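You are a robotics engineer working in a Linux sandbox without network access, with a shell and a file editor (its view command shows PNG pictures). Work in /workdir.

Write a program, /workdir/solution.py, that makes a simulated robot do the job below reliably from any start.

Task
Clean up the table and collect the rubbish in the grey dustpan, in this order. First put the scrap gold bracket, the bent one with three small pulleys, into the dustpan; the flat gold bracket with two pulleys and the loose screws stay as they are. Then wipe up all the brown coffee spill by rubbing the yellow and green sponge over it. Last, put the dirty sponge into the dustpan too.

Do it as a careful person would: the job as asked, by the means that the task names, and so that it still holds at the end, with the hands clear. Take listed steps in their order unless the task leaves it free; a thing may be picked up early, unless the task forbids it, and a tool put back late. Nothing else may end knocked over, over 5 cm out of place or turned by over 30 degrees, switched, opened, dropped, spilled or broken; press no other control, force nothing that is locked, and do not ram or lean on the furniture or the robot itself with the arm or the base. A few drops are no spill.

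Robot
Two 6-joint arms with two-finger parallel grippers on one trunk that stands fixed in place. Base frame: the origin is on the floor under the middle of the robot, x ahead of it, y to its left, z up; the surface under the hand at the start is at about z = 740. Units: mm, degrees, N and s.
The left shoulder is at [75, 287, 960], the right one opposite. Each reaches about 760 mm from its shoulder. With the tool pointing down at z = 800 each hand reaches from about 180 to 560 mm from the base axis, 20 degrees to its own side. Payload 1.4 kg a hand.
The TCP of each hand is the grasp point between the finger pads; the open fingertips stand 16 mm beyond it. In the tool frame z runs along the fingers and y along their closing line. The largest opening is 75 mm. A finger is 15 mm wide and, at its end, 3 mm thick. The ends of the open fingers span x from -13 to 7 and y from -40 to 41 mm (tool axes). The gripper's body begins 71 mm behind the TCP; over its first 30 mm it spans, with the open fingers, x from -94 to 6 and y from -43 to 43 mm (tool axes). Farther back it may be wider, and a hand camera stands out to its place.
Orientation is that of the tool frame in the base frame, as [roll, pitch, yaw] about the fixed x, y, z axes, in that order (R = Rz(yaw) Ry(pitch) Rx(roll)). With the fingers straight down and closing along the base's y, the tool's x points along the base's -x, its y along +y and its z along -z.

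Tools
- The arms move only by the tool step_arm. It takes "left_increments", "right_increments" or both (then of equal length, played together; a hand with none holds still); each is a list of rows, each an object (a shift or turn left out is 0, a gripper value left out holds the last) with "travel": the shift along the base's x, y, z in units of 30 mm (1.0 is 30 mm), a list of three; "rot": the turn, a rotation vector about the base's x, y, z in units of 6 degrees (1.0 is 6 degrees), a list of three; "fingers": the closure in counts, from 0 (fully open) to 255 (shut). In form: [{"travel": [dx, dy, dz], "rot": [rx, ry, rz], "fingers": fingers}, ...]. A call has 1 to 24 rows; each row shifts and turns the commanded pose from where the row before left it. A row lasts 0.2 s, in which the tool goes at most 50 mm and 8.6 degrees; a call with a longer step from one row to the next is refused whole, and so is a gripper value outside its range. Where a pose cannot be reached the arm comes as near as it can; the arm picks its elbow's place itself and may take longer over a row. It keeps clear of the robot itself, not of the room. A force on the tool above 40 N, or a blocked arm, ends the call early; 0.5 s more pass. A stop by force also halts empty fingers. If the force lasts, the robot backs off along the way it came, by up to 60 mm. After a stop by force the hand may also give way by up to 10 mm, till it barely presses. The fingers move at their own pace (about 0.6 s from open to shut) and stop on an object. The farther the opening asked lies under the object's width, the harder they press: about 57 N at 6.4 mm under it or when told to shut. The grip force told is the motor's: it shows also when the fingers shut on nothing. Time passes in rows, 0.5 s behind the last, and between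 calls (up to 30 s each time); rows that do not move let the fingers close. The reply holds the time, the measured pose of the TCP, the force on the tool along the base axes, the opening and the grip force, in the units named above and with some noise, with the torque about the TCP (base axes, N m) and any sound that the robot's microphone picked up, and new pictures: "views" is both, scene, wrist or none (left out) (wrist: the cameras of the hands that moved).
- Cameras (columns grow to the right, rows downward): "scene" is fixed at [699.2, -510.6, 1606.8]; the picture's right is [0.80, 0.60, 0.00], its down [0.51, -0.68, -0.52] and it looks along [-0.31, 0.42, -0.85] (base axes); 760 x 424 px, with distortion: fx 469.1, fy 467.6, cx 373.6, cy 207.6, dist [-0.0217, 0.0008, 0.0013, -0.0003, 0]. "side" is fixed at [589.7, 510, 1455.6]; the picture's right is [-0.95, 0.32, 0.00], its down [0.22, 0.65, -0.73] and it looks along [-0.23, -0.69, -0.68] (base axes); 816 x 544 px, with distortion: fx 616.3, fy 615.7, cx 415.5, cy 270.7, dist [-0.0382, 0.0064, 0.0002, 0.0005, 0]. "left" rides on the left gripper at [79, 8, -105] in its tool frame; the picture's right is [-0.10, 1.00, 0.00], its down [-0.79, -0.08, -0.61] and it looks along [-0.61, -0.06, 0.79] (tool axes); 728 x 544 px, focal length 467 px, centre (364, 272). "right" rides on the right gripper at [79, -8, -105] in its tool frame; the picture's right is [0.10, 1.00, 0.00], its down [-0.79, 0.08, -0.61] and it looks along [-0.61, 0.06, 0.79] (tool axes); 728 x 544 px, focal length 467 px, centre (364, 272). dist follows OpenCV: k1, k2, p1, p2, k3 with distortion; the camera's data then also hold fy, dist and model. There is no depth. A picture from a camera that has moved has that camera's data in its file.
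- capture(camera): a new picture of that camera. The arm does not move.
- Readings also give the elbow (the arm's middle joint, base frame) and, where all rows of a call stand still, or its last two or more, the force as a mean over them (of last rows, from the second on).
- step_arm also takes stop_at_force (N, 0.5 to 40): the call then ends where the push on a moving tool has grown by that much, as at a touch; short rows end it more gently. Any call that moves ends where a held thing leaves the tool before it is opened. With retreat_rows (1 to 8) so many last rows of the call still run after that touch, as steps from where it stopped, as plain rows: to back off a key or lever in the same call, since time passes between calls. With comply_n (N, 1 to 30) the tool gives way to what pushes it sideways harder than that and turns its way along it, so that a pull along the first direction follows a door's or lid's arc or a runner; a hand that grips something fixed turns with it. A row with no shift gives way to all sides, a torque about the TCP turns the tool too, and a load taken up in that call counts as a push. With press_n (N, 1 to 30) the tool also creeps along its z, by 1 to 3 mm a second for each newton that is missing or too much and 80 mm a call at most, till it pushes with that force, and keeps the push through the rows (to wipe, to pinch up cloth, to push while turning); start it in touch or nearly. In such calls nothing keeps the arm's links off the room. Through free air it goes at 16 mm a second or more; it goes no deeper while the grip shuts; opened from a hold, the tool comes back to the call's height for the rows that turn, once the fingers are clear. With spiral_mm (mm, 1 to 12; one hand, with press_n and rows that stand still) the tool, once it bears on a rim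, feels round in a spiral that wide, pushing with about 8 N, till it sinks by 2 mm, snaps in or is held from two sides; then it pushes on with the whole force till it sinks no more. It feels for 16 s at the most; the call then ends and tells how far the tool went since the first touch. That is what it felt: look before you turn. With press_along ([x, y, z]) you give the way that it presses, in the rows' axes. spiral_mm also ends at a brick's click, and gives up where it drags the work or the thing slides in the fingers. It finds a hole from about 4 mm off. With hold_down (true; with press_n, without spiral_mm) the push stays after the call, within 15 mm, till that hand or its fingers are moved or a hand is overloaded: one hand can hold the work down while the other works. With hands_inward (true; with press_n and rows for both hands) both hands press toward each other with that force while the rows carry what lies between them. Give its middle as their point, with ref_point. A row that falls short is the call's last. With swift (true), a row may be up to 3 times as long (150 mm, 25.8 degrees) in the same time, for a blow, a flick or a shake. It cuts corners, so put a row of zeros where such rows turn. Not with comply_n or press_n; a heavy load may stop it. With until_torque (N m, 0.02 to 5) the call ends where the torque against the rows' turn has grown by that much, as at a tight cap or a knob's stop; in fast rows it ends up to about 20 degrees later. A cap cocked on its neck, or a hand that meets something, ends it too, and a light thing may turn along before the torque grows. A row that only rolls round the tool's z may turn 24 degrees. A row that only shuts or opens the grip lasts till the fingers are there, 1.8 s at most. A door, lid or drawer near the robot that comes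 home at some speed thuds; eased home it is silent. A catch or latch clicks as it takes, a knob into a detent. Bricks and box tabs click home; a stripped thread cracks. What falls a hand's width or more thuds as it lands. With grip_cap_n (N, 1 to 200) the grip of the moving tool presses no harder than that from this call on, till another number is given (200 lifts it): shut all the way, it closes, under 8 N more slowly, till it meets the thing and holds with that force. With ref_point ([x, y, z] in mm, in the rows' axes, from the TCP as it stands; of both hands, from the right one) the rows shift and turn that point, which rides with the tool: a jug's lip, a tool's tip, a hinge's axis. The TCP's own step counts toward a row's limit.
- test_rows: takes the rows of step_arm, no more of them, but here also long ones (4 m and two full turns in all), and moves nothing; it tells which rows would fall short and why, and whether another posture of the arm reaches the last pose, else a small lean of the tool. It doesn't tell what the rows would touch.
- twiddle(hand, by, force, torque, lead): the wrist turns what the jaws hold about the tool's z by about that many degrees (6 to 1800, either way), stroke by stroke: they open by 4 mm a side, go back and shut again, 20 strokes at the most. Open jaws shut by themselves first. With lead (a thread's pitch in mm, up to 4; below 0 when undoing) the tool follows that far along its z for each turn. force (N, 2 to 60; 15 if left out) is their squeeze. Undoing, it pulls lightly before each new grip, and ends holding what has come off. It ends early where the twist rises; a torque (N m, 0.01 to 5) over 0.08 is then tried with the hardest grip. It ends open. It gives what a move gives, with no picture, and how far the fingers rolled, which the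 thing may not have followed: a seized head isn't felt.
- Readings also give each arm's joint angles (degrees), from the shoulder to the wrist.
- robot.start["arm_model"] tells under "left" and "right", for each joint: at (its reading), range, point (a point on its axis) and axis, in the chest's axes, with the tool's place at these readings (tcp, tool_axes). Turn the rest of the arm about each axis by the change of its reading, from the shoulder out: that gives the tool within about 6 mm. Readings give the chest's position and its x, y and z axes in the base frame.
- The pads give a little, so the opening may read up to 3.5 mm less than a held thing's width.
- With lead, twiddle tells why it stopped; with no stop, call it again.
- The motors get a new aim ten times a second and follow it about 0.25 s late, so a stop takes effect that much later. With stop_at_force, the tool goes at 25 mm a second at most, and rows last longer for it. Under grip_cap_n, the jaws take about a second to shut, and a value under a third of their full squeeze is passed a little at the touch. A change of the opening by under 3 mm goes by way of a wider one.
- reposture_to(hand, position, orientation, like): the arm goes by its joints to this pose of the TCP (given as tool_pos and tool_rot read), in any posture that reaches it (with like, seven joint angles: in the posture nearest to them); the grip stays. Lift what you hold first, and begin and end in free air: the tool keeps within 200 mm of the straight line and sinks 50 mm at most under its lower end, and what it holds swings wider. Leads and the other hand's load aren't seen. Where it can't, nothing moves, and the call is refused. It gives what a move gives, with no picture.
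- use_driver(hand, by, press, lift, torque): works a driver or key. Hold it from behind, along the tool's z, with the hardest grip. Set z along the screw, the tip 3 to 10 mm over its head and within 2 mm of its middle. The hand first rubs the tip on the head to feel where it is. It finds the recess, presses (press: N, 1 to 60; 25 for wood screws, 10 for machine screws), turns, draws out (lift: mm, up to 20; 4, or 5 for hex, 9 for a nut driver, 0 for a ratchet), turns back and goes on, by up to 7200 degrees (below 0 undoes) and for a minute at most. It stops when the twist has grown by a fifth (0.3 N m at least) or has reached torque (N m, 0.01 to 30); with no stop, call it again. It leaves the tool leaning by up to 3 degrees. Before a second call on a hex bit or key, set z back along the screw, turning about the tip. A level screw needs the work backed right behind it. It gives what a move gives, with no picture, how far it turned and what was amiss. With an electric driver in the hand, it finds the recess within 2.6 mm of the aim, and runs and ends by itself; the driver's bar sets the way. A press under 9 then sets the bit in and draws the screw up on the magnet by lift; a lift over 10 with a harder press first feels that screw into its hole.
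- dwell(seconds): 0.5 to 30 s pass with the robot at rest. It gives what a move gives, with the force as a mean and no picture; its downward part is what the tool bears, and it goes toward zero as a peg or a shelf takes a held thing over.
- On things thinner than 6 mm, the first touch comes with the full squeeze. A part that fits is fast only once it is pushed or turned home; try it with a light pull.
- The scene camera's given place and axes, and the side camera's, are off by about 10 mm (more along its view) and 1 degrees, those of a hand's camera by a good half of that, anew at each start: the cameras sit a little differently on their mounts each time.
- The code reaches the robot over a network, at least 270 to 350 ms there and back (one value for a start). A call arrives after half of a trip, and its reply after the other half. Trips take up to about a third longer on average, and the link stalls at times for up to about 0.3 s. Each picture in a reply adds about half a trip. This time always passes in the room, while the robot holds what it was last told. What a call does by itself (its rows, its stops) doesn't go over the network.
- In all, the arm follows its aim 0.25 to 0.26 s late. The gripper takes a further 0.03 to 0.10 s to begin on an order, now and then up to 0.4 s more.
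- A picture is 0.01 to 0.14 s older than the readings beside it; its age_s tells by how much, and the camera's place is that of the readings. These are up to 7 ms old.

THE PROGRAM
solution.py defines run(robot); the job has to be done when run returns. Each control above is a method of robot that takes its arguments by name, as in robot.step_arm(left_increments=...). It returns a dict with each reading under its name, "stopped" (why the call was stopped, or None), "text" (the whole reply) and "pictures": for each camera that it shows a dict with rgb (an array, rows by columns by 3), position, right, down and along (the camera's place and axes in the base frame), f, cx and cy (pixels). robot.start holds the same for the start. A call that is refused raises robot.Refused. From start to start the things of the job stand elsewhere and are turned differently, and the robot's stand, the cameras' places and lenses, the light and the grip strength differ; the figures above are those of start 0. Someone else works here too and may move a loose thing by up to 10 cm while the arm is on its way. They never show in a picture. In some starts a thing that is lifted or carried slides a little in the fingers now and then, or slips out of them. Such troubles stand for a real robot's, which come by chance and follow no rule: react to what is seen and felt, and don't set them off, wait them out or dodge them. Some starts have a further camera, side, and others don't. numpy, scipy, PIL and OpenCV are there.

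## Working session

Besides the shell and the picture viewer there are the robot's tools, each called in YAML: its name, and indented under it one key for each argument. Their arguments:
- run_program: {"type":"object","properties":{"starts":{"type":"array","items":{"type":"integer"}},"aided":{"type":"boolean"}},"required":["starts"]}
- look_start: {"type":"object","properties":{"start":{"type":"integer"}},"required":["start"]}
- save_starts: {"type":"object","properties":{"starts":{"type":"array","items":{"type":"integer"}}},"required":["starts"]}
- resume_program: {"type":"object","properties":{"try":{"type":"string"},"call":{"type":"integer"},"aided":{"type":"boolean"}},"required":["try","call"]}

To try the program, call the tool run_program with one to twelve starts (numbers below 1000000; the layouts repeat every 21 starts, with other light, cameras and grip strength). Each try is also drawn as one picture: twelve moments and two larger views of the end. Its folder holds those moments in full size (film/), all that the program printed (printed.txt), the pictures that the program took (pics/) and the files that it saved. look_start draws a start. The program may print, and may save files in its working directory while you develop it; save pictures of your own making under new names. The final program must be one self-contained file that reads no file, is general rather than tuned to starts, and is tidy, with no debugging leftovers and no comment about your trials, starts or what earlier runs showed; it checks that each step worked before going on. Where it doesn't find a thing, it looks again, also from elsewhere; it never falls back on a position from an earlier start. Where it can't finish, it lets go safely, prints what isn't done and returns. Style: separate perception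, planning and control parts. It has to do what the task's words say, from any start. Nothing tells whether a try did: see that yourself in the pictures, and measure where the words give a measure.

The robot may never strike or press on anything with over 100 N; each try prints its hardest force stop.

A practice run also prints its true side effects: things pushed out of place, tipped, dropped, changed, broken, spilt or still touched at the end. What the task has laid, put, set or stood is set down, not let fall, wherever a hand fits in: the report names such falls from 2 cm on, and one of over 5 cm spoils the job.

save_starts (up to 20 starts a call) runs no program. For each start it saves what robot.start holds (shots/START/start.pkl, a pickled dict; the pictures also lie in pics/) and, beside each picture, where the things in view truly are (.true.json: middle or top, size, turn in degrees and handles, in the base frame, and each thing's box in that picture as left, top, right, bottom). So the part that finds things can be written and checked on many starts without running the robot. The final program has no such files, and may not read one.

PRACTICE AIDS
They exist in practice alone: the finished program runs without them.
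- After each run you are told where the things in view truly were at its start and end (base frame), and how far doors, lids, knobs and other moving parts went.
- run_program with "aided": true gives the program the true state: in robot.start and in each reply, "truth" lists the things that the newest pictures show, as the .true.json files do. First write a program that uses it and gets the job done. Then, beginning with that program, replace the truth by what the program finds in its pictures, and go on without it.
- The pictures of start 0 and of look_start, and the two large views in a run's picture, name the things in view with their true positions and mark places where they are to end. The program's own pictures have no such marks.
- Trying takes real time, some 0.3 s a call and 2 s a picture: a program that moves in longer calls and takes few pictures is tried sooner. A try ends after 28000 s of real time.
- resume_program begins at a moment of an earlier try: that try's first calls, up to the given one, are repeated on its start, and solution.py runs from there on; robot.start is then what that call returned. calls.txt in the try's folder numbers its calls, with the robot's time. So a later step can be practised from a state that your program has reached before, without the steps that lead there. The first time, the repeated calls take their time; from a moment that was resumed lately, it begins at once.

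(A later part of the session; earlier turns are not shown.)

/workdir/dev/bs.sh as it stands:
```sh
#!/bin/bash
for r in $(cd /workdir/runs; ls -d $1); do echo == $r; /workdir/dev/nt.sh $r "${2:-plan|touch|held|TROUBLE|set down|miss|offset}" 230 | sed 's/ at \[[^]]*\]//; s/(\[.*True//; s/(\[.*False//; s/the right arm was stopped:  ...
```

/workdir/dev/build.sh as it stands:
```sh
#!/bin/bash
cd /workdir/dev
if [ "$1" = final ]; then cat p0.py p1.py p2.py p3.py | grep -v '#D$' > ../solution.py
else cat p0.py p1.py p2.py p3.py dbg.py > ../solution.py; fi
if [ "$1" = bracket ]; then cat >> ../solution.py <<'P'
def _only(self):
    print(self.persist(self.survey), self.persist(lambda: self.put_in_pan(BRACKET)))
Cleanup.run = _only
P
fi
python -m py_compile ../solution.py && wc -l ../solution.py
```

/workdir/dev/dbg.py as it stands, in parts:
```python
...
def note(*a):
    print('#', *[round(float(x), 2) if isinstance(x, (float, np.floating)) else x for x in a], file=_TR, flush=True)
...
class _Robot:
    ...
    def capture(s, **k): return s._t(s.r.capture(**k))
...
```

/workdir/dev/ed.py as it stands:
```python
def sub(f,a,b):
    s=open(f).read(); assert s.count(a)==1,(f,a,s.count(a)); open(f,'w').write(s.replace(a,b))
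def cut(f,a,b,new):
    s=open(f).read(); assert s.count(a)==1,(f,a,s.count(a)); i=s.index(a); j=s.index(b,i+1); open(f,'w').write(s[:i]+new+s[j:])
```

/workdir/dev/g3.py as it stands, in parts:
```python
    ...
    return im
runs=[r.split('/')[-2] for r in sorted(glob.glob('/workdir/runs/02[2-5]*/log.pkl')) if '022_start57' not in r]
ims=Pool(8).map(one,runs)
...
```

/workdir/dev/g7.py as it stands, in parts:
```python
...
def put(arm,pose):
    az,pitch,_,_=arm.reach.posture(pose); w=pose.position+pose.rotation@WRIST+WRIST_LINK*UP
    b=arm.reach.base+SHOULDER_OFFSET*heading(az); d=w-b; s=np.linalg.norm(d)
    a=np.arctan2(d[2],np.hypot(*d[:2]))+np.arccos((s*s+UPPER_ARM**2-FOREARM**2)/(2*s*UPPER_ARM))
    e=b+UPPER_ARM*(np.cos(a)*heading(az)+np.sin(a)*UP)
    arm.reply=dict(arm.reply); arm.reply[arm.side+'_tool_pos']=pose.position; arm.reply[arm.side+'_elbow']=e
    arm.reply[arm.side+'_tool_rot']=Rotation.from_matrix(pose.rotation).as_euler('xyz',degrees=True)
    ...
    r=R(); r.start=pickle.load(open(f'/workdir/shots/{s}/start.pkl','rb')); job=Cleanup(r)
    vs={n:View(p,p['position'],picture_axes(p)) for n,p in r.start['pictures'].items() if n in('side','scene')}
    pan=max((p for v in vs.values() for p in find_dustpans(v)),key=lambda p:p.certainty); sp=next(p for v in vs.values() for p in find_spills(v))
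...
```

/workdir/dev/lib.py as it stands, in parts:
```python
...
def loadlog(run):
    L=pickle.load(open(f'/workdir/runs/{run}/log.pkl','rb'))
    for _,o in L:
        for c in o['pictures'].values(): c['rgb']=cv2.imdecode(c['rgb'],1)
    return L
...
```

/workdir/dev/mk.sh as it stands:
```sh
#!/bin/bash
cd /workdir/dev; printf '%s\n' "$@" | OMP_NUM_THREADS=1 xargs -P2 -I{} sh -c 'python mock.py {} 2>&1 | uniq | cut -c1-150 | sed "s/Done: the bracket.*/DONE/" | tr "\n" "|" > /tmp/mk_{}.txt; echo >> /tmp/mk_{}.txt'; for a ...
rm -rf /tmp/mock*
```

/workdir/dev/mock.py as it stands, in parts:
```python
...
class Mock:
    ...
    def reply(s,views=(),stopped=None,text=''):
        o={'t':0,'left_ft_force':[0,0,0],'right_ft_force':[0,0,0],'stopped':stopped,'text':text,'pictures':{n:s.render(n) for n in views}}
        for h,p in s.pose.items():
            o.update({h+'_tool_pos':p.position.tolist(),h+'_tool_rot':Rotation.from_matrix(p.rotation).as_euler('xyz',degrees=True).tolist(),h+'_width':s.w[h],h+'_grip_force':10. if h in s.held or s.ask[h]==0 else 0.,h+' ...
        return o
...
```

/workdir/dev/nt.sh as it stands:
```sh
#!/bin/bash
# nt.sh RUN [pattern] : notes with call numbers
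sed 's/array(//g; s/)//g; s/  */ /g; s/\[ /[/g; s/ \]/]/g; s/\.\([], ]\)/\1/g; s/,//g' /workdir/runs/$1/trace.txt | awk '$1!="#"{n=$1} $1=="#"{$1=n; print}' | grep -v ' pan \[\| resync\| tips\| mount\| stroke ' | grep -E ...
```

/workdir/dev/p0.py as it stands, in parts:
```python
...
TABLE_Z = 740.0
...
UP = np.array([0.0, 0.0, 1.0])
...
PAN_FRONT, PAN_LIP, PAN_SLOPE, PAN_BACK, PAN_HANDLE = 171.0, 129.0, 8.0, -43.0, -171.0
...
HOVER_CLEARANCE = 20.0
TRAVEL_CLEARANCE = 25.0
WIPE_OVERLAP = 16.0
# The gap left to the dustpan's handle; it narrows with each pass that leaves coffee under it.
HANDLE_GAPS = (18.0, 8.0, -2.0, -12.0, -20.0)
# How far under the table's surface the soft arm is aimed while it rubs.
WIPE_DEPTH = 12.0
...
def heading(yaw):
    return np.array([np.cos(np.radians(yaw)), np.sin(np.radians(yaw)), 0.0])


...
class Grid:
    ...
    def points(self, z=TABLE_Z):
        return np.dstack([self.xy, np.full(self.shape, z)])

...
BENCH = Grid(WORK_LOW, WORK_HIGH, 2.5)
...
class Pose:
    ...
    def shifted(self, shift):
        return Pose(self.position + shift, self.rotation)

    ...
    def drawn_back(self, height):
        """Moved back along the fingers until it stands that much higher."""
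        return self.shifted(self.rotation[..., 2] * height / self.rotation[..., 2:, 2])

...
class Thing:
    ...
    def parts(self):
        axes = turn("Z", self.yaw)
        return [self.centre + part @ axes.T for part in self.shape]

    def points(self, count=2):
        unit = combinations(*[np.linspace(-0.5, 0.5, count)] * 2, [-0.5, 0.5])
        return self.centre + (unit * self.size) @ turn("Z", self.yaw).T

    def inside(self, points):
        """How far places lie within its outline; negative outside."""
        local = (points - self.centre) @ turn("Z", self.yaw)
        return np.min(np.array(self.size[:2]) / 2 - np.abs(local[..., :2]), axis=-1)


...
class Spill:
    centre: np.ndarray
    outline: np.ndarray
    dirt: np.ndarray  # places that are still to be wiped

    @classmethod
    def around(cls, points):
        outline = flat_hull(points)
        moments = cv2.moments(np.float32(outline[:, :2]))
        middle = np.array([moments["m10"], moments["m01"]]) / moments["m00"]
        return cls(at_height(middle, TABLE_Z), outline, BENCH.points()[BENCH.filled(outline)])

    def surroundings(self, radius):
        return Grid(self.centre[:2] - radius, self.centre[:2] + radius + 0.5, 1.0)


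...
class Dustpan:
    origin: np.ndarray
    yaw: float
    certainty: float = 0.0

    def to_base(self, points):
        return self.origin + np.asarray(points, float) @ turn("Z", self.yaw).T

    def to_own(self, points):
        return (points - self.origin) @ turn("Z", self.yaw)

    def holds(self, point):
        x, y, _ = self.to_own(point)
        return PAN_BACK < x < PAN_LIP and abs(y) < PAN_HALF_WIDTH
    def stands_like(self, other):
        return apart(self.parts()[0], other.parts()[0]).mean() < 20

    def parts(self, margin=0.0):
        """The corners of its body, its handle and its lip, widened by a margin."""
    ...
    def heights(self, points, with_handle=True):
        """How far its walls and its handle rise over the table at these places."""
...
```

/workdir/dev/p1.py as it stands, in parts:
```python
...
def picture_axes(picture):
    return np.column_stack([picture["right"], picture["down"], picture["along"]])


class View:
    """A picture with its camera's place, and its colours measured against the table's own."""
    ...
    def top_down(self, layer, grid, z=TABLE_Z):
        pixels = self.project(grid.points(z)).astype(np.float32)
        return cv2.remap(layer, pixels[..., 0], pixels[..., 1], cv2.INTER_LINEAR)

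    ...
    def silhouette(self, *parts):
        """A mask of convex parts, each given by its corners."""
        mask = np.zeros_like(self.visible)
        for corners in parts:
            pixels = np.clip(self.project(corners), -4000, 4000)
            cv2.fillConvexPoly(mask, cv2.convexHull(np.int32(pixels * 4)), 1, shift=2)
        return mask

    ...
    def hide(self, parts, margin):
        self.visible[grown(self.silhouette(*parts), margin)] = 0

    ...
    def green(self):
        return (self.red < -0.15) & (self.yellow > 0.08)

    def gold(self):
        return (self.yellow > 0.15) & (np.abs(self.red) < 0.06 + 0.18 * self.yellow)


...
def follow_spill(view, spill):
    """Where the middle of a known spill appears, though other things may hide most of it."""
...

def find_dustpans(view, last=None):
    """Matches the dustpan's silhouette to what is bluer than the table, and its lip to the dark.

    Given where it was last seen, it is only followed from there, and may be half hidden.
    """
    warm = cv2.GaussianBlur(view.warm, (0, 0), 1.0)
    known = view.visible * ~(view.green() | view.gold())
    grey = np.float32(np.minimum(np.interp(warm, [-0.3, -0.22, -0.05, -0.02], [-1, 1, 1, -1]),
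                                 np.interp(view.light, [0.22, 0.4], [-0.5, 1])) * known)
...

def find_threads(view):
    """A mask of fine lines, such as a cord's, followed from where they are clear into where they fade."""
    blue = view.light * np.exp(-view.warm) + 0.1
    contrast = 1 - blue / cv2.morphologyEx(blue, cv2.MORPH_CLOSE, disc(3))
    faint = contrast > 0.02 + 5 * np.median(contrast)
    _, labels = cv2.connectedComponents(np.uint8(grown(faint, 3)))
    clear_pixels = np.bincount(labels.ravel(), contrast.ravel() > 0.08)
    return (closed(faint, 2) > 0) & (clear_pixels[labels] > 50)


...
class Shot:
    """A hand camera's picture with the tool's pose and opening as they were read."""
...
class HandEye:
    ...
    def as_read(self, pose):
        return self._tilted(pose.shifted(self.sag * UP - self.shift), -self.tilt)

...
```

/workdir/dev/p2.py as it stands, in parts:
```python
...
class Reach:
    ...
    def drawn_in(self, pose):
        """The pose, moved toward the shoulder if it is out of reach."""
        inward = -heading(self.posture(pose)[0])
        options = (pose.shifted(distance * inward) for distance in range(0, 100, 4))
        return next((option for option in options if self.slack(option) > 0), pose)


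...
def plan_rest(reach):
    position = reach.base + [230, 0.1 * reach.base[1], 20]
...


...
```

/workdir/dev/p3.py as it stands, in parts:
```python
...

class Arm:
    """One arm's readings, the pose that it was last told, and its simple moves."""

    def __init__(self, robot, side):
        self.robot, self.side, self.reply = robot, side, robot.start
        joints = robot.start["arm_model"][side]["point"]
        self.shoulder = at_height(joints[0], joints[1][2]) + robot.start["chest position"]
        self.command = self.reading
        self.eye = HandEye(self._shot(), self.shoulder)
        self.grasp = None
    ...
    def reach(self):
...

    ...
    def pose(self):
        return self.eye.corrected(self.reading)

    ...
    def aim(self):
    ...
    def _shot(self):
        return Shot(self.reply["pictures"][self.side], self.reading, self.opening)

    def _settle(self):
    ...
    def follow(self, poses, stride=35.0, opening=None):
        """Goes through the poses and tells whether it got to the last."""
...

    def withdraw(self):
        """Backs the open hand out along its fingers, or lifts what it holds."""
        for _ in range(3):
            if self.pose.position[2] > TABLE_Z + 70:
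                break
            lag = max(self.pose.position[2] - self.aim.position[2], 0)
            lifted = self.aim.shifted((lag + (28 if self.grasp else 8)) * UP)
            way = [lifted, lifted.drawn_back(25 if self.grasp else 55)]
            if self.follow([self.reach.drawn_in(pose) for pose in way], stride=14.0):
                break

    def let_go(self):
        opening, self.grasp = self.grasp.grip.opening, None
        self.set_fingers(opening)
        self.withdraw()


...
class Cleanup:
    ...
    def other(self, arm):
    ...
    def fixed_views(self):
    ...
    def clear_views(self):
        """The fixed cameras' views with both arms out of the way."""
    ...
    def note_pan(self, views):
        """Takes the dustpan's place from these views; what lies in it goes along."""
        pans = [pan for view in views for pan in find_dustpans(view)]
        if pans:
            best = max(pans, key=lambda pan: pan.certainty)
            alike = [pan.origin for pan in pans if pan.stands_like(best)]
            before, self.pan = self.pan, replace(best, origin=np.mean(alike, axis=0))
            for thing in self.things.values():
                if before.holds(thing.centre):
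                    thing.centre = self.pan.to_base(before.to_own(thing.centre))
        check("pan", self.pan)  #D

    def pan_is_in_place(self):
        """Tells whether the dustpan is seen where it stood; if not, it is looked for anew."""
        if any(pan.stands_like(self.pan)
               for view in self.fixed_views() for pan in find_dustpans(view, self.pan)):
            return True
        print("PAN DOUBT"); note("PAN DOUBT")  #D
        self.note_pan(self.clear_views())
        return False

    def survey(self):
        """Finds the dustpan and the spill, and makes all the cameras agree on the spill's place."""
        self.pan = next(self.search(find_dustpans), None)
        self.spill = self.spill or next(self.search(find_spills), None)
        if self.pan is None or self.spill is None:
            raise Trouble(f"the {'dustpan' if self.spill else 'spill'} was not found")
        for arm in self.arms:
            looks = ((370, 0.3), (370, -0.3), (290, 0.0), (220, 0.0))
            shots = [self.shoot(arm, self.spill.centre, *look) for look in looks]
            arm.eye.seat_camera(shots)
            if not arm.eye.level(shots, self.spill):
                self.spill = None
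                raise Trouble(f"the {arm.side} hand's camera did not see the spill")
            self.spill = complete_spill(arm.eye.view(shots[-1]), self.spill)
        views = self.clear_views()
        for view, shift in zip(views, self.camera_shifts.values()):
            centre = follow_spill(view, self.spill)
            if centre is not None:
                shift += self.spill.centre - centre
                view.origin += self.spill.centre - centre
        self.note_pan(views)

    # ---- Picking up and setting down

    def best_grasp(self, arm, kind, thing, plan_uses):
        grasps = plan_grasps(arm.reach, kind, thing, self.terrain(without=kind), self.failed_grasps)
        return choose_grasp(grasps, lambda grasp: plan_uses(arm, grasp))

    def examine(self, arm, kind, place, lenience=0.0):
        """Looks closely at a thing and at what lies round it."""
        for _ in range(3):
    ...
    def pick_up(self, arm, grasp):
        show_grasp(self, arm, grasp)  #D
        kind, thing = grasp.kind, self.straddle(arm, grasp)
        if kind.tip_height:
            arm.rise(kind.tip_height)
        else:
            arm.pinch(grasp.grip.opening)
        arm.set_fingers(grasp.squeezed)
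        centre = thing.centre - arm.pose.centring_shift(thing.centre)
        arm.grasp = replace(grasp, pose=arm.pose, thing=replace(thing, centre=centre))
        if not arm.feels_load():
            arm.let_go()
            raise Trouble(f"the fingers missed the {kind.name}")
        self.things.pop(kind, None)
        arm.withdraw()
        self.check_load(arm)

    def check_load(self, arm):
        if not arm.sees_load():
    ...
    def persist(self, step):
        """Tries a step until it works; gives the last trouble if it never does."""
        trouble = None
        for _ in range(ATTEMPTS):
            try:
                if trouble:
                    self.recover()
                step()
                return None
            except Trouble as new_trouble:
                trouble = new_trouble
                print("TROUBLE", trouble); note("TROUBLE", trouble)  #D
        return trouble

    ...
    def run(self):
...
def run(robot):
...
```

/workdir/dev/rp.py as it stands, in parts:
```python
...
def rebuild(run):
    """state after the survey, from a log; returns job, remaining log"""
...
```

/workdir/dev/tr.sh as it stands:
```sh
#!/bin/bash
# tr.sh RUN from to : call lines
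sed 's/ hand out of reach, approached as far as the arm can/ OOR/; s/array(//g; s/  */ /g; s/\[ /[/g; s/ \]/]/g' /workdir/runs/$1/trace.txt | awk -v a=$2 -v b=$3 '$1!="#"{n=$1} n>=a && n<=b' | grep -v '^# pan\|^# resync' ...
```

```bash
cd /workdir/dev; python - <<'E'
from ed import *
cut('p1.py','def find_dustpans(view, last=None):','def find_threads(view):','''class PanMatcher:
    """Matches the dustpan's silhouette to what is bluer than the table, and its lip to the dark."""

    def __init__(self, view):
        self.view, self.known = view, view.visible * ~(view.green() | view.gold())
        warm = cv2.GaussianBlur(view.warm, (0, 0), 1.0)
        grey = np.minimum(np.interp(warm, [-0.3, -0.22, -0.05, -0.02], [-1, 1, 1, -1]),
                          np.interp(view.light, [0.22, 0.4], [-0.5, 1]))
        black = np.minimum(np.interp(warm, [-0.3, -0.2, 0, 0.05], [-1, 2, 2, -1]),
                           np.interp(view.light, [0.38, 0.6], [1.5, -1]))
        self.tones = np.float32([grey, grey, black]) * self.known

    def _agreement(self, pan):
        """The mean agreement and the number of pixels for the body, the handle and the lip."""
        body, handle, lip = (self.view.silhouette(part) & self.known for part in pan.parts())
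        masks = cv2.subtract(body, lip), cv2.subtract(handle, body), lip
        return np.array([(cv2.mean(tone, mask)[0], cv2.countNonZero(mask))
                         for tone, mask in zip(self.tones, masks)])

    def _mismatch(self, pose):
        return -self._agreement(Dustpan.at(*pose)).prod(axis=1) @ [1.0, 2.0, 1.0]

    def _fit(self, guesses):
        steps = np.vstack([np.zeros(3), np.diag([15.0, 15.0, 8.0])])
        fits = (minimize(self._mismatch, guess, method="Nelder-Mead",
                         options={"initial_simplex": guess + steps, "xatol": 0.3, "fatol": 5})
                for guess in guesses)
        return Dustpan.at(*min(fits, key=lambda fit: fit.fun).x)

    def _evidence(self, pan):
        """The share of a dustpan that is in sight, and how well its body and its lip agree."""
        in_sight = self.view.top_down(self.view.visible, BENCH)[pan.heights(BENCH.points()) > 0]
        body, _, lip = self._agreement(pan)[:, 0]
        note("pan", pan.origin, pan.yaw, in_sight.sum(), body, lip)  #D
        return in_sight.sum() / max(in_sight.size, 1), body, lip

    def support(self, pan):
        in_sight, body, lip = self._evidence(pan)
        return in_sight * (body + lip / 2)

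    def find(self):
        likeness = self.view.top_down(self.tones[0], BENCH, TABLE_Z + 15).clip(0)
        likeness = cv2.blur(likeness, (79, 79), borderType=cv2.BORDER_CONSTANT)
        middle = BENCH.xy.reshape(-1, 2)[np.argmax(likeness)]
        guesses = [np.append(middle - (PAN_LIP + PAN_BACK) / 2 * heading(yaw)[:2], yaw)
                   for yaw in range(0, 360, 10)]
        pan = self._fit(min(quarter, key=self._mismatch) for quarter in np.array_split(guesses, 4))
        in_sight, body, lip = self._evidence(pan)
        return [pan] if in_sight > 0.6 and body > 0.35 and lip > 0.3 else []

    def confirms(self, pan):
        """Tells whether the dustpan, which may be half hidden, appears where it is thought to be."""
        followed = self._fit([np.append(pan.origin[:2], pan.yaw)])
        in_sight, body, _ = self._evidence(followed)
        return in_sight > 0.3 and body > 0.35 and followed.stands_like(pan)


def find_dustpans(*views):
    """The dustpan that agrees best with all the views, if any of them shows one."""
    matchers = [PanMatcher(view) for view in views]
    pans = [pan for matcher in matchers for pan in matcher.find()]
    if not pans:
        return []
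    best = max(pans, key=lambda pan: sum(matcher.support(pan) for matcher in matchers))
    alike = [pan.origin for pan in pans if pan.stands_like(best)]
    return [Dustpan(np.mean(alike, axis=0), best.yaw)]


''')
sub('p0.py','''    certainty: float = 0.0

''','''
    @classmethod
    def at(cls, x, y, yaw):
        return cls(np.array([x, y, TABLE_Z]), yaw)

''')
cut('p3.py','        pans = [pan for view in views for pan in find_dustpans(view)]','            for thing in self.things.values():','''        for pan in find_dustpans(*views):
            before, self.pan = self.pan, pan
''')
sub('p3.py','''        if any(pan.stands_like(self.pan)
               for view in self.fixed_views() for pan in find_dustpans(view, self.pan)):
''','''        if any(PanMatcher(view).confirms(self.pan) for view in self.fixed_views()):
''')
sub('p3.py','''        return Shot(self.reply["pictures"][self.side], self.reading, self.opening)
''','''        pictures = self.reply.get("pictures") or self.robot.capture(camera=self.side)["pictures"]
        return Shot(pictures[self.side], self.reading, self.opening)
''')
cut('p3.py','    def withdraw(self):','    def let_go(self):','''    def withdraw(self, height=LIFT_HEIGHT):
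        """Backs the open hand out along its fingers, or lifts what it holds straight up."""
        for _ in range(3):
            missing = TABLE_Z + height - self.pose.position[2]
            if missing < 5:
                break
            lag = max(self.pose.position[2] - self.aim.position[2], 0)
            freed = self.aim.shifted((lag + 8) * UP)
            way = [freed.shifted(rise * UP) if self.grasp else freed.drawn_back(rise)
                   for rise in np.linspace(0, missing, 4)]
            if self.follow([self.reach.drawn_in(pose) for pose in way], stride=14.0):
                break

''')
sub('p0.py','TRAVEL_CLEARANCE = 25.0\n','''TRAVEL_CLEARANCE = 25.0
LIFT_HEIGHT = 72.0
# Lifted straight up this high, a thing sheds a cord that has caught on it.
SHEDDING_HEIGHT = 160.0
''')
sub('p3.py','''        self.things.pop(kind, None)
        arm.withdraw()
''','''        self.things.pop(kind, None)
        crowded = self.clutter[thing.inside(BENCH.points()) > -12].any()
        note("crowded", crowded)  #D
        arm.withdraw(SHEDDING_HEIGHT if crowded and kind is BRACKET else LIFT_HEIGHT)
''')
sub('p3.py','''class Arm:
''','''# A fit that breaks down on a poor picture is a setback like any other.
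SETBACKS = (Trouble, ArithmeticError, ValueError, cv2.error)


class Arm:
''')
sub('p3.py','''            except Trouble as new_trouble:
                trouble = new_trouble
''','''            except SETBACKS as setback:
                trouble = setback
                if not isinstance(setback, Trouble): traceback.print_exc()  #D
''')
E
cat > g9.py <<'E'
from g7 import *
from multiprocessing import Pool
def one(run):
    job,_=rebuild(run); L=loadlog(run); vs=[]
    for a in job.arms: put(a,a.eye.as_read(plan_rest(a.reach)))
    fx=[(k,n,o) for k,o in L if k>15 for n in o['pictures'] if n in('side','scene')][:2]; sh=[]
    for k,n,o in fx:
        p=o['pictures'][n]; v=View(p,p['position'],picture_axes(p)); v.hide([q for a in job.arms for q in a.parts()],2)
        c=follow_spill(v,job.spill); sh.append(None if c is None else (job.spill.centre-c)[:2].round())
        if c is not None: v.origin+=job.spill.centre-c
        vs.append(v)
    M=[PanMatcher(v) for v in vs]
    return run[4:],sh,[[(p.origin[:2].round(),round(p.yaw),[round(float(m.support(p)),1) for m in M]) for p in m.find()] for m in M]
runs=[r.split('/')[-2] for r in sorted(glob.glob('/workdir/runs/02[2359]*/log.pkl')) if '022_start57' not in r]
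for r in Pool(8).map(one,runs): print(str(r).replace('array','').replace('.,',',').replace('.]',']').replace('(','').replace(')',''))
E
python g9.py
```

```text
'start52', [[ 0, -1], [-17,  32]], [[[ 424, -264], 91, [1.1, 1.4]], [[ 420, -272], 91, [0.9, 1.7]]]
'start53', [[-1, -1], [-27,  22]], [[[ 371, -356], 84, [1.5, 1.6]], [[ 366, -357], 83, [1.5, 1.7]]]
'start54', [[-2,  1], [4, 4]], [[[ 411, -417], 91, [1.3, 1.4]], [[ 409, -422], 91, [1.2, 1.6]]]
'start55', [[-1,  0], [-24,   2]], [[[ 438, -238], 270, [1.5, 1.1]], [[ 441, -229], 270, [1.3, 1.4]]]
'start56', [[-1, -1], [-3,  9]], [[[ 452, -282], 270, [1.5, 1.3]], [[ 448, -275], 269, [1.4, 1.5]]]
'start57', [[-1,  0], [-32,  -1]], [[[ 361, -338], 98, [1.5, 1.5]], [[ 354, -337], 97, [1.5, 1.6]]]
'start58', [[ 0, -1], [-2, 15]], [[[ 461, -211], 270, [1.2, 1.4]], [[ 462, -212], 269, [1.2, 1.3]]]
'start59', [[0, 0], [-2, 15]], [[[ 448, -139], 270, [1.2, 1.5]], [[ 447, -141], 270, [1.2, 1.6]]]
'start60', [[-2,  0], [ -3, -24]], [[[ 438, -245], 270, [1.6, 1.5]], [[ 446, -241], 271, [1.5, 1.6]]]
'start61', [None, [ 19, -13]], [[[ 401, -229], 269, [1.1, 0.9]], [[ 390, -255], 270, [0.6, 1.7]]]
'start62', [[-2, -0], [  1, -29]], [[[ 418, -275], 275, [1.1, 1.4]], [[ 422, -270], 276, [1.1, 1.6]]]
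'start59', [[-1, -1], [-2, 14]], [[[ 448, -231], 270, [1.5, 1.5]], [[ 449, -235], 270, [1.4, 1.6]]]
'start63', [[-1, -1], [-18,   0]], [[[ 445, -227], 270, [1.6, 1.4]], [[ 440, -234], 269, [1.4, 1.6]]]
'start64', [[ 0, -1], [  0, -24]], [[[ 432, -367], 93, [1.6, 1.5]], [[ 450, -367], 94, [1.4, 1.5]]]
'start65', [[ 0, -1], [-28,  19]], [[[ 400, -310], 268, [1.5, 1.0]], [[ 407, -298], 269, [1.2, 1.3]]]
'start66', [[ 0, -3], [22,  1]], [[[ 397, -277], 270, [1.4, 1.6]], [[ 403, -281], 270, [1.3, 1.6]]]
'start68', [[-2, -2], [36, -2]], [[[ 398, -278], 270, [1.6, 1.6]], [[ 405, -278], 270, [1.5, 1.6]]]
'start66', [[ 0, -2], [22,  1]], [[[ 397, -276], 270, [1.4, 1.5]], [[ 403, -281], 270, [1.3, 1.6]]]
'start67', [[-1, -1], [-4,  8]], [[[ 437, -390], 90, [1.6, 1.6]], [[ 438, -391], 91, [1.6, 1.7]]]
'start69', [[-2,  0], [0, 8]], [[[ 397, -265], 269, [1.5, 1.6]], [[ 404, -264], 270, [1.4, 1.6]]]
'start70', [[0, 1], [22, 12]], [[[ 395, -213], 272, [1.6, 1.3]], [[ 393, -205], 271, [1.4, 1.6]]]
'start71', [[-1, -1], [-17, -25]], [[[ 447, -251], 270, [1.7, 1.5]], [[ 443, -248], 268, [1.6, 1.6]]]
'start72', [[-1, -1], [19,  9]], [[[ 438, -351], 90, [1.5, 1.6]], [[ 440, -349], 90, [1.4, 1.6]]]
'start73', [None, [-24,  17]], [[], [[ 419, -262], 92, [0.0, 1.0]]]
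'start74', [[-1, -1], [ 6, 16]], [[[ 377, -368], 84, [1.5, 1.4]], [[ 372, -364], 83, [1.4, 1.5]]]
```

```bash
cd /workdir/dev; python - <<'E'
from ed import *
cut('p3.py','''        views = self.clear_views()
        for view, shift in zip''','    # ---- Picking up','''        self.align_fixed_cameras()
        self.note_pan(self.clear_views())

''')
sub('p3.py','''    def survey(self):
''','''    def align_fixed_cameras(self):
        """Makes them agree on the spill's place; one that does not see it is used no more."""
        centres = zip(self.camera_shifts, [follow_spill(view, self.spill) for view in self.clear_views()])
        shifts = {name: self.camera_shifts[name] + self.spill.centre - centre
                  for name, centre in centres if centre is not None}
        self.camera_shifts = shifts or self.camera_shifts

    def survey(self):
''')
E
./build.sh; ./mk.sh 1 2:slipB,movePan 4:noside 2>&1 | tail -20 | cut -c1-300; ./build.sh bracket
```

```text
1828 ../solution.py
== 1|DONE|  calls 192 dirt 0 {'B': ([ 42., -72.]), 'S': ([43., 19.])} fall {'B': 5, 'S': 5} panhits 0 unused set() 23s|
== 2:slipB,movePan|TROUBLE the right arm was stopped: the held thing left the tool|TROUBLE the bracket is not in the hand|PAN DOUBT|DONE|  calls 250 dirt 0 {'B': ([43., 49.]), 'S': ([ 46., -39.])} fall {'B': 5, 'S': 5} panhits 0 unused set() 34s|
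== 4:noside|DONE|  calls 202 dirt 0 {'B': ([ 46., -69.]), 'S': ([47., 20.])} fall {'B': 5, 'S': 5} panhits 0 unused {'noside'} 22s|
1831 ../solution.py
```

run_program:
  starts: [67,4,25,46,8,29]
  aided: true

```text
start 67: the program ran to its end; ended at 153 s after 89 calls; force stops 0; side effects: dust sponge was laid on the spill, not wiped over it; picture: runs/032_start67/film.png
truly, at the start (base frame, mm): three pulley bracket middle [671.0, -167.0, 753.0], turned 95.0 degrees; dustpan middle [425.0, -386.0, 772.0], turned 91.0 degrees; sponge middle [406.0, 97.0, 756.0]; dial cord pulley middle [620.0, 72.0, 749.0], turned to -0.0 degrees (shut 0.0, open 360.0); two pulley bracket middle [630.0, 60.0, 746.0], turned -90.0 degrees; dial pointer carriage middle [638.0, 29.0, 747.0], turned -86.0 degrees; snapped dial cord middle [647.0, -96.0, 751.0]; dial cord pulley middle [649.0, 51.0, 749.0], turned to -0.0 degrees (shut 0.0, open 360.0)
truly, at the end (base frame, mm): three pulley bracket middle [355.0, -358.0, 757.0], turned -55.0 degrees; dustpan middle [425.0, -386.0, 772.0], turned 91.0 degrees; sponge middle [406.0, 97.0, 756.0]; dial cord pulley middle [347.0, -360.0, 760.0], turned to -1049.5 degrees (shut 0.0, open 360.0); dial cord pulley middle [353.0, -352.0, 751.0], turned to -0.7 degrees (shut 0.0, open 360.0); dial cord pulley middle [344.0, -339.0, 748.0], turned to 0.7 degrees (shut 0.0, open 360.0); sorting tray middle [628.0, -385.0, 750.0], turned -90.0 degrees; parts scale tare button middle [414.0, 595.0, 759.0], slid to -0.0 (shut 0.0, open 2.0); 5 mm pan head screw middle [636.0, -87.0, 742.0], turned -81.0 degrees; 6 mm pan head screw middle [639.0, -82.0, 742.0], turned -65.0 degrees; 5 mm pan head screw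 middle [644.0, -79.0, 742.0], turned 14.0 degrees; split washer middle [629.0, -66.0, 740.0], turned -28.0 degrees; 6 mm pan head screw middle [668.0, -103.0, 742.0], turned -65.0 degrees; snapped dial cord middle [669.0, -92.0, 751.0]; 5 mm pan head screw middle [640.0, -66.0, 742.0], turned -66.0 degrees; cross screwdriver middle [605.0, 310.0, 755.0], turned -82.0 degrees
truly, parts that move: dial cord pulley turns from 0 (shut) to 360 (open) degrees: -0 at the start, -0 to -0 on the way, -0 at the end; dial cord pulley turns from 0 (shut) to 360 (open) degrees: -0 at the start, -0 to -0 on the way, -0 at the end; dial cord pulley turns from 0 (shut) to 360 (open) degrees: -0 at the start, -0 to -0 on the way, -0 at the end; dial cord pulley turns from 0 (shut) to 360 (open) degrees: 0 at the start, 0 to 0 on the way, 0 at the end; dial cord pulley turns from 0 (shut) to 360 (open) degrees: -0 at the start, -0 to -0 on the way, -0 at the end; parts scale tare button slides from 0 (shut) to 2 (open) mm: -0 at the start, -0 to -0 on the way, -0 at the end; dial cord pulley turns from 0 (shut) to 360 (open) degrees: -0 at the start, -0 to -0 on the way, -0 at the end; dial cord pulley turns from 0 (shut) to 360 (open) degrees: 0 at the start, 0 to 0 on the way, 0 at the end
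TROUBLE the fingers missed the bracket
None None

start 4: the program ran to its end; ended at 114 s after 66 calls; force stops 0; side effects: dust sponge was laid on the spill, not wiped over it; picture: runs/032_start4/film.png
truly, at the start (base frame, mm): three pulley bracket middle [671.0, -167.0, 753.0], turned 95.0 degrees; dustpan middle [425.0, -386.0, 772.0], turned 91.0 degrees; sponge middle [406.0, 97.0, 756.0]; sorting tray middle [628.0, -385.0, 750.0], turned -90.0 degrees; dial cord pulley middle [620.0, 72.0, 749.0], turned to -0.0 degrees (shut 0.0, open 360.0); two pulley bracket middle [630.0, 60.0, 746.0], turned -90.0 degrees; snapped dial cord middle [647.0, -96.0, 751.0]; dial cord pulley middle [671.0, -189.0, 744.0], turned to 0.0 degrees (shut 0.0, open 360.0); dial cord pulley middle [680.0, -169.0, 756.0], turned to -0.0 degrees (shut 0.0, open 360.0)
truly, at the end (base frame, mm): three pulley bracket middle [371.0, -358.0, 757.0], turned -64.0 degrees; dustpan middle [425.0, -386.0, 772.0], turned 91.0 degrees; sponge middle [406.0, 97.0, 756.0]; dial cord pulley middle [363.0, -359.0, 760.0], turned to -390.1 degrees (shut 0.0, open 360.0); dial cord pulley middle [370.0, -352.0, 751.0], turned to -2.6 degrees (shut 0.0, open 360.0); dial cord pulley middle [364.0, -337.0, 748.0], turned to -3.0 degrees (shut 0.0, open 360.0); sorting tray middle [628.0, -385.0, 750.0], turned -90.0 degrees; snapped dial cord middle [650.0, -200.0, 748.0]; snapped dial cord middle [623.0, -154.0, 749.0]; parts scale tare button middle [414.0, 595.0, 759.0], slid to -0.0 (shut 0.0, open 2.0); 5 mm pan head screw middle [636.0, -87.0, 742.0], turned -82.0 degrees; 6 mm pan head screw middle [676.0, -123.0, 742.0], turned 169.0 degrees; 6 mm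 pan head screw middle [639.0, -82.0, 742.0], turned -65.0 degrees; 5 mm pan head screw middle [644.0, -80.0, 742.0], turned 15.0 degrees; split washer middle [629.0, -66.0, 740.0], turned -28.0 degrees; cross screwdriver middle [605.0, 310.0, 755.0], turned -82.0 degrees
truly, parts that move: dial cord pulley turns from 0 (shut) to 360 (open) degrees: -0 at the start, -0 to -0 on the way, -0 at the end; dial cord pulley turns from 0 (shut) to 360 (open) degrees: 0 at the start, 0 to 0 on the way, 0 at the end; dial cord pulley turns from 0 (shut) to 360 (open) degrees: -0 at the start, -0 to -0 on the way, -0 at the end; dial cord pulley turns from 0 (shut) to 360 (open) degrees: -0 at the start, -0 to -0 on the way, -0 at the end; dial cord pulley turns from 0 (shut) to 360 (open) degrees: -0 at the start, -0 to -0 on the way, -0 at the end; parts scale tare button slides from 0 (shut) to 2 (open) mm: -0 at the start, -0 to -0 on the way, -0 at the end; dial cord pulley turns from 0 (shut) to 360 (open) degrees: -0 at the start, -0 to -0 on the way, -0 at the end; dial cord pulley turns from 0 (shut) to 360 (open) degrees: 0.7 at the start, 0.7 to 0.7 on the way, 0.7 at the end
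None None

start 25: the program ran to its end; ended at 114 s after 65 calls; force stops 0; side effects: dial cord long was pushed out of place; dust sponge was laid on the spill, not wiped over it; picture: runs/032_start25/film.png
truly, at the start (base frame, mm): three pulley bracket middle [671.0, -167.0, 753.0], turned 95.0 degrees; dustpan middle [425.0, -386.0, 772.0], turned 91.0 degrees; sponge middle [406.0, 97.0, 756.0]; 5 mm pan head screw middle [592.0, -11.0, 742.0], turned 93.0 degrees; 7 mm pan head screw middle [592.0, -23.0, 742.0], turned -39.0 degrees; 7 mm pan head screw middle [599.0, 3.0, 742.0], turned 179.0 degrees; 5 mm pan head screw middle [599.0, -10.0, 742.0], turned 68.0 degrees; 7 mm pan head screw middle [598.0, -22.0, 742.0], turned -36.0 degrees; 8 mm pan head screw middle [606.0, 3.0, 746.0], turned 52.0 degrees; 12.2 mm crowned washer middle [607.0, 2.0, 743.0], turned -19.0 degrees; sorting tray middle [628.0, -385.0, 750.0], turned -90.0 degrees; snapped dial cord middle [647.0, -96.0, 751.0]; 5 mm pan head screw middle [620.0, -55.0, 742.0], turned 107.0 degrees; 5 mm pan head screw middle [603.0, -19.0, 742.0], turned 174.0 degrees; 7 mm pan head screw middle [604.0, -14.0, 742.0], turned 114.0 degrees; 5 mm pan head screw middle [604.0, -26.0, 742.0], turned 119.0 degrees
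truly, at the end (base frame, mm): three pulley bracket middle [373.0, -347.0, 757.0], turned -67.0 degrees; dustpan middle [425.0, -387.0, 772.0], turned 91.0 degrees; sponge middle [406.0, 97.0, 756.0]; dial cord pulley middle [364.0, -347.0, 760.0], turned to 55.2 degrees (shut 0.0, open 360.0); dial cord pulley middle [372.0, -341.0, 751.0], turned to 0.5 degrees (shut 0.0, open 360.0); dial cord pulley middle [366.0, -326.0, 748.0], turned to -1.1 degrees (shut 0.0, open 360.0); sorting tray middle [628.0, -385.0, 750.0], turned -90.0 degrees; snapped dial cord middle [662.0, -171.0, 749.0]; dial cord spring middle [681.0, -161.0, 742.0], turned -40.0 degrees; snapped dial cord middle [708.0, -194.0, 748.0]; 5 mm pan head screw middle [636.0, -87.0, 742.0], turned -81.0 degrees; 6 mm pan head screw middle [639.0, -82.0, 742.0], turned -65.0 degrees; 6 mm pan head screw middle [664.0, -108.0, 742.0], turned 81.0 degrees; cross screwdriver middle [605.0, 310.0, 755.0], turned -82.0 degrees; 5 mm pan head screw middle [644.0, -79.0, 742.0], turned 14.0 degrees; split washer middle [629.0, -66.0, 740.0], turned -28.0 degrees
truly, parts that move: dial cord pulley turns from 0 (shut) to 360 (open) degrees: -0 at the start, -0 to -0 on the way, -0 at the end; parts scale tare button slides from 0 (shut) to 2 (open) mm: -0 at the start, -0 to -0 on the way, -0 at the end; dial cord pulley turns from 0 (shut) to 360 (open) degrees: -0 at the start, -0 to -0 on the way, -0 at the end; dial cord pulley turns from 0 (shut) to 360 (open) degrees: 0 at the start, 0 to 0 on the way, 0 at the end; dial cord pulley turns from 0 (shut) to 360 (open) degrees: -0 at the start, -0 to -0 on the way, -0 at the end; dial cord pulley turns from 0 (shut) to 360 (open) degrees: 26.6 at the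 start, 26.6 to 26.6 on the way, 26.6 at the end; dial cord pulley turns from 0 (shut) to 360 (open) degrees: 0.4 at the start, 0.4 to 0.4 on the way, 0.4 at the end; dial cord pulley turns from 0 (shut) to 360 (open) degrees: -1.3 at the start, -1.3 to -1.3 on the way, -1.3 at the end
None None

start 46: the program ran to its end; ended at 115 s after 66 calls; force stops 0; side effects: cord spring was pushed out of place; dial cord long was pushed out of place; dust sponge was laid on the spill, not wiped over it; picture: runs/032_start46/film.png
truly, at the start (base frame, mm): three pulley bracket middle [671.0, -167.0, 753.0], turned 95.0 degrees; dustpan middle [425.0, -386.0, 772.0], turned 91.0 degrees; sponge middle [406.0, 97.0, 756.0]; 5 mm pan head screw middle [592.0, -11.0, 742.0], turned 93.0 degrees; 7 mm pan head screw middle [592.0, -23.0, 742.0], turned -39.0 degrees; sorting tray middle [628.0, -385.0, 750.0], turned -90.0 degrees; 5 mm pan head screw middle [599.0, -10.0, 742.0], turned 68.0 degrees; 7 mm pan head screw middle [598.0, -22.0, 742.0], turned -36.0 degrees; 8 mm pan head screw middle [606.0, 3.0, 746.0], turned 52.0 degrees; snapped dial cord middle [647.0, -96.0, 751.0]; 12.2 mm crowned washer middle [607.0, 2.0, 743.0], turned -19.0 degrees; 5 mm pan head screw middle [620.0, -55.0, 742.0], turned 107.0 degrees; 5 mm pan head screw middle [603.0, -19.0, 742.0], turned 174.0 degrees; 7 mm pan head screw middle [604.0, -14.0, 742.0], turned 114.0 degrees; 5 mm pan head screw middle [604.0, -26.0, 742.0], turned 119.0 degrees; split washer middle [629.0, -66.0, 740.0], turned -28.0 degrees
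truly, at the end (base frame, mm): three pulley bracket middle [367.0, -359.0, 757.0], turned -65.0 degrees; dustpan middle [425.0, -386.0, 772.0], turned 91.0 degrees; sponge middle [406.0, 97.0, 756.0]; dial cord pulley middle [358.0, -360.0, 759.0], turned to -510.5 degrees (shut 0.0, open 360.0); snapped dial cord middle [423.0, -364.0, 755.0]; dial cord pulley middle [366.0, -353.0, 751.0], turned to -0.3 degrees (shut 0.0, open 360.0); dial cord pulley middle [360.0, -339.0, 748.0], turned to -2.5 degrees (shut 0.0, open 360.0); dial cord spring middle [435.0, -358.0, 746.0], turned -34.0 degrees; snapped dial cord middle [470.0, -384.0, 754.0]; sorting tray middle [628.0, -385.0, 750.0], turned -90.0 degrees; 5 mm pan head screw middle [643.0, -94.0, 742.0], turned 74.0 degrees; 6 mm pan head screw middle [638.0, -79.0, 742.0], turned -58.0 degrees; cross screwdriver middle [605.0, 310.0, 755.0], turned -82.0 degrees; split washer middle [629.0, -66.0, 740.0], turned -28.0 degrees; 5 mm pan head screw middle [620.0, -55.0, 742.0], turned 107.0 degrees; 6 mm pan head screw middle [670.0, -102.0, 742.0], turned -151.0 degrees
truly, parts that move: dial cord pulley turns from 0 (shut) to 360 (open) degrees: -0 at the start, -0 to -0 on the way, -0 at the end; dial cord pulley turns from 0 (shut) to 360 (open) degrees: -0 at the start, -0 to -0 on the way, -0 at the end; dial cord pulley turns from 0 (shut) to 360 (open) degrees: -0 at the start, -0 to -0 on the way, -0 at the end; parts scale tare button slides from 0 (shut) to 2 (open) mm: -0 at the start, -0 to -0 on the way, -0 at the end; dial cord pulley turns from 0 (shut) to 360 (open) degrees: 0 at the start, 0 to 0 on the way, 0 at the end; dial cord pulley turns from 0 (shut) to 360 (open) degrees: -0.2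 at the start, -0.2 to -0.2 on the way, -0.2 at the end; dial cord pulley turns from 0 (shut) to 360 (open) degrees: -0.7 at the start, -0.7 to -0.7 on the way, -0.7 at the end; dial cord pulley turns from 0 (shut) to 360 (open) degrees: -259.9 at the start, -260 to -259.9 on the way, -260 at the end
None None

start 8: the program did not end by itself; ended at 99 s after 55 calls; force stops 0; side effects: the physics blew up; pulley bracket corner is still touched; dust sponge was laid on the spill, not wiped over it; picture: runs/032_start8/film.png
truly, at the start (base frame, mm): three pulley bracket middle [677.0, -112.0, 753.0], turned -44.0 degrees; dustpan middle [445.0, -232.0, 772.0], turned -90.0 degrees; sponge middle [432.0, 188.0, 756.0]; dial cord pulley middle [620.0, 122.0, 749.0], turned to -0.0 degrees (shut 0.0, open 360.0); snapped dial cord middle [647.0, -46.0, 751.0]; dial cord pulley middle [669.0, -116.0, 756.0], turned to 0.0 degrees (shut 0.0, open 360.0); dial cord pulley middle [663.0, -96.0, 744.0], turned to 1.7 degrees (shut 0.0, open 360.0); two pulley bracket middle [630.0, 110.0, 746.0], turned -90.0 degrees
truly, parts that move: dial cord pulley turns from 0 (shut) to 360 (open) degrees: -0 at the start, -0 to -0 on the way, -0 at the end; dial cord pulley turns from 0 (shut) to 360 (open) degrees: 0 at the start, -0.1 to 0 on the way, -0.1 at the end; dial cord pulley turns from 0 (shut) to 360 (open) degrees: 1.7 at the start, 1.7 to 1.7 on the way, 1.7 at the end; dial cord pulley turns from 0 (shut) to 360 (open) degrees: -0 at the start, -0 to -0 on the way, -0 at the end; dial cord pulley turns from 0 (shut) to 360 (open) degrees: -0 at the start, -0 to -0 on the way, -0 at the end; dial cord pulley turns from 0 (shut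) to 360 (open) degrees: -0 at the start, -0.3 to -0 on the way, -0.3 at the end; parts scale tare button slides from 0 (shut) to 2 (open) mm: -0 at the start, -0 to -0 on the way, -0 at the end; dial cord pulley turns from 0 (shut) to 360 (open) degrees: 6.4 at the start, 6.4 to 6.4 on the way, 6.4 at the end

start 29: the program ran to its end; ended at 118 s after 65 calls; force stops 0; side effects: dust sponge was laid on the spill, not wiped over it; picture: runs/032_start29/film.png
truly, at the start (base frame, mm): three pulley bracket middle [677.0, -112.0, 753.0], turned -44.0 degrees; dustpan middle [445.0, -232.0, 772.0], turned -90.0 degrees; sponge middle [432.0, 188.0, 756.0]; sorting tray middle [628.0, -335.0, 750.0], turned -90.0 degrees; 8 mm pan head screw middle [606.0, 53.0, 746.0], turned 52.0 degrees; dial cord pulley middle [669.0, -116.0, 756.0], turned to 0.0 degrees (shut 0.0, open 360.0); dial cord pulley middle [620.0, 122.0, 749.0], turned to -0.0 degrees (shut 0.0, open 360.0); dial cord pulley middle [663.0, -96.0, 744.0], turned to 1.7 degrees (shut 0.0, open 360.0); snapped dial cord middle [647.0, -46.0, 751.0]; dial cord pulley middle [674.0, -107.0, 747.0], turned to -0.0 degrees (shut 0.0, open 360.0); two pulley bracket middle [629.0, 110.0, 746.0], turned -90.0 degrees; 13 mm flat washer middle [623.0, 29.0, 740.0], turned -39.0 degrees
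truly, at the end (base frame, mm): three pulley bracket middle [501.0, -277.0, 757.0], turned 19.0 degrees; dustpan middle [447.0, -233.0, 772.0], turned -90.0 degrees; sponge middle [432.0, 188.0, 756.0]; dial cord pulley middle [501.0, -285.0, 760.0], turned to -4.2 degrees (shut 0.0, open 360.0); dial cord pulley middle [495.0, -277.0, 751.0], turned to 0.2 degrees (shut 0.0, open 360.0); dial cord pulley middle [480.0, -282.0, 748.0], turned to 16.0 degrees (shut 0.0, open 360.0); sorting tray middle [628.0, -335.0, 750.0], turned -90.0 degrees; snapped dial cord middle [655.0, -58.0, 749.0]; 6 mm pan head screw middle [657.0, -59.0, 742.0], turned -3.0 degrees; 5 mm pan head screw middle [636.0, -37.0, 742.0], turned -81.0 degrees; 6 mm pan head screw middle [639.0, -31.0, 742.0], turned -65.0 degrees; 5 mm pan head screw middle [645.0, -32.0, 743.0], turned 11.0 degrees; 5 mm pan head screw middle [660.0, -39.0, 742.0], turned 15.0 degrees; 6 mm pan head screw middle [672.0, -48.0, 742.0], turned 72.0 degrees; 6 mm pan head screw middle [668.0, -43.0, 742.0], turned 88.0 degrees; split washer middle [629.0, -16.0, 740.0], turned -28.0 degrees
truly, parts that move: dial cord pulley turns from 0 (shut) to 360 (open) degrees: 0 at the start, 0 to 0 on the way, 0 at the end; dial cord pulley turns from 0 (shut) to 360 (open) degrees: -0 at the start, -0 to -0 on the way, -0 at the end; dial cord pulley turns from 0 (shut) to 360 (open) degrees: 1.7 at the start, 1.7 to 37.8 on the way, 37.8 at the end; dial cord pulley turns from 0 (shut) to 360 (open) degrees: -0 at the start, -0 to -0 on the way, -0 at the end; dial cord pulley turns from 0 (shut) to 360 (open) degrees: -0 at the start, -0 to -0 on the way, -0 at the end; dial cord pulley turns from 0 (shut) to 360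 (open) degrees: -0 at the start, -0 to -0 on the way, -0 at the end; parts scale tare button slides from 0 (shut) to 2 (open) mm: -0 at the start, -0 to -0 on the way, -0 at the end; dial cord pulley turns from 0 (shut) to 360 (open) degrees: 0 at the start, 0 to 0.1 on the way, 0.1 at the end
None None
```

```bash
cd /workdir/dev; ./bs.sh '032*' 'crowded|held|TROUBLE|miss|zxy' | sed 's/ in hand[^|]*//g; s/ posture \[[^]]*\]//g; s/ slack [0-9.]*//g; s/plan right //g'; tail -7 ../runs/032_start8/trace.txt | cut -c1-190; ./tr.sh 032_start25 41 48 120 | grep -v '^#'
```

```text
== 032_start25
29 open 56.0 cost 40.86 zxy [54.3 -8 -45]|43 miss [4.6 1.3 0]|45 crowded True|47 held 0.25 w 27.5|47 open 56.0 cost 3.47 zxy [-80.6 -8.9 -46.4]|50 held 0.19 w 27.5|
== 032_start29
29 open 56.0 cost 44.89 zxy [-25 8 -45]|43 miss [1.3 -4.7 0]|45 crowded False|47 held 0.29 w 28.5|47 open 56.0 cost 4.92 zxy [35 8.8 -46.1]|49 held 0.31 w 28.5|
== 032_start4
29 open 56.0 cost 40.33 zxy [66.2 -16 -40]|43 miss [3.9 2 0]|46 crowded True|48 held 0.18 w 5.6|48 open 56.0 cost 1.69 zxy [-84.3 -17.1 -40.7]|51 held 0.16 w 5.6|
== 032_start46
29 open 56.0 cost 40.11 zxy [65.4 -16 -40]|43 miss [4.8 1.6 0]|46 crowded True|48 held 0.15 w 5.3|48 open 56.0 cost 0.91 zxy [-85 -17.2 -40.8]|51 held 0.15 w 5.3|
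== 032_start67
29 open 56.0 cost 40.9 zxy [65.7 -16 -40]|43 miss [4.3 0.1 0]|49 TROUBLE the fingers missed the bracket|52 open 40.0 cost 55.37 zxy [66 -28 -36]|67 miss [1.2 -3.4 0]|69 crowded True|71 held 0.28 w 8.4|71 open 40.0 cost 8.76 zxy [-69.4 -29.4 -37.4]|74 held 0.28 w 8.4|
== 032_start8
29 open 40.0 cost 47.48 zxy [-62.1 35 -6]|42 miss [-4.1 -1.1 0]|55 miss [-0.3 0.7 0]|
# touch 2.92 -0.86
55 r t 96.2 n 1 p [ 684.  -124.3  770.5] e [ 4.5 -1.  12.1] [ 0.4 -1.   0.2] f [-2.6 -0.7  3. ] w 39.9 0.0 sl 25  
# check bracket servo (array([ 682.4, -102.8,  752. ]), -62, array([58.6, 32.8, 27. ]), True) err [ 5.4  9.2 -1. ] yaw -18
# offset [-3.4  0.8 -0.4] 0.21
# miss [-0.3  0.7  0. ]
56 r t 98.6 n 8 p [ 685.3 -124.8  764.9] e [ 5.8 -1.5 18.3] [ 0.3 -1.2  0.1] f [0.9 0.  2.3] w 18.9 0.1 sl 25 stopped in row 1: the simulation cannot go on; the commanded pose is now the mea
# resync
41 r t 70.1 n 1 p [667.4 -179.6 760.6] e [2.4 -5. 13.8] [0.2 -0.7 -0.2] f [-12.4 -2. 4.5] w 56.2 0.2 sl 32 
42 r t 71.2 n 1 p [668. -177.6 761.8] e [3. -3. 8.5] [0.2 -0.9 -0.1] f [-3.6 -1.5 1.] w 56.2 0.0 sl 33 
43 r t 72.2 n 1 p [668. -177.5 761.6] e [3. -2.9 8.3] [0.2 -0.9 -0.1] f [-5.1 -0.8 2.1] w 56.2 0.1 sl 33 
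44 r t 77.2 n 12 p [669.4 -175.5 760.9] e [4.4 -0.9 12.1] [0.4 -1.3 0.1] f [0.3 -0.2 1.9] w 28.3 5.0 sl 32 
45 r t 79.0 n 4 p [670.1 -174.8 761.1] e [5.1 -0.2 12.3] [0.6 -1.6 0.2] f [2.3 -0.1 2.5] w 27.5 22.9 sl 32 
46 r t 82.6 n 14 p [662.8 -175.2 893.7] e [-2.2 -0.6 -13.1] [0.1 1.1 0.2] f [-4.8 -0.3 -3.2] w 27.5 22.6 sl 10 
47 r t 83.7 n 1 p [662.9 -175. 894.1] e [-2.1 -0.4 -12.7] [0.1 1. 0.1] f [-0.5 0. -1.8] w 27.5 21.8 sl 10 
48 r t 89.5 n 24 p [431.5 -302.3 821.4] e [-0.5 0. -3.4] [0.3 0.6 0.2] f [2.9 -0.6 -0.4] w 27.5 22.9 sl 124 
```

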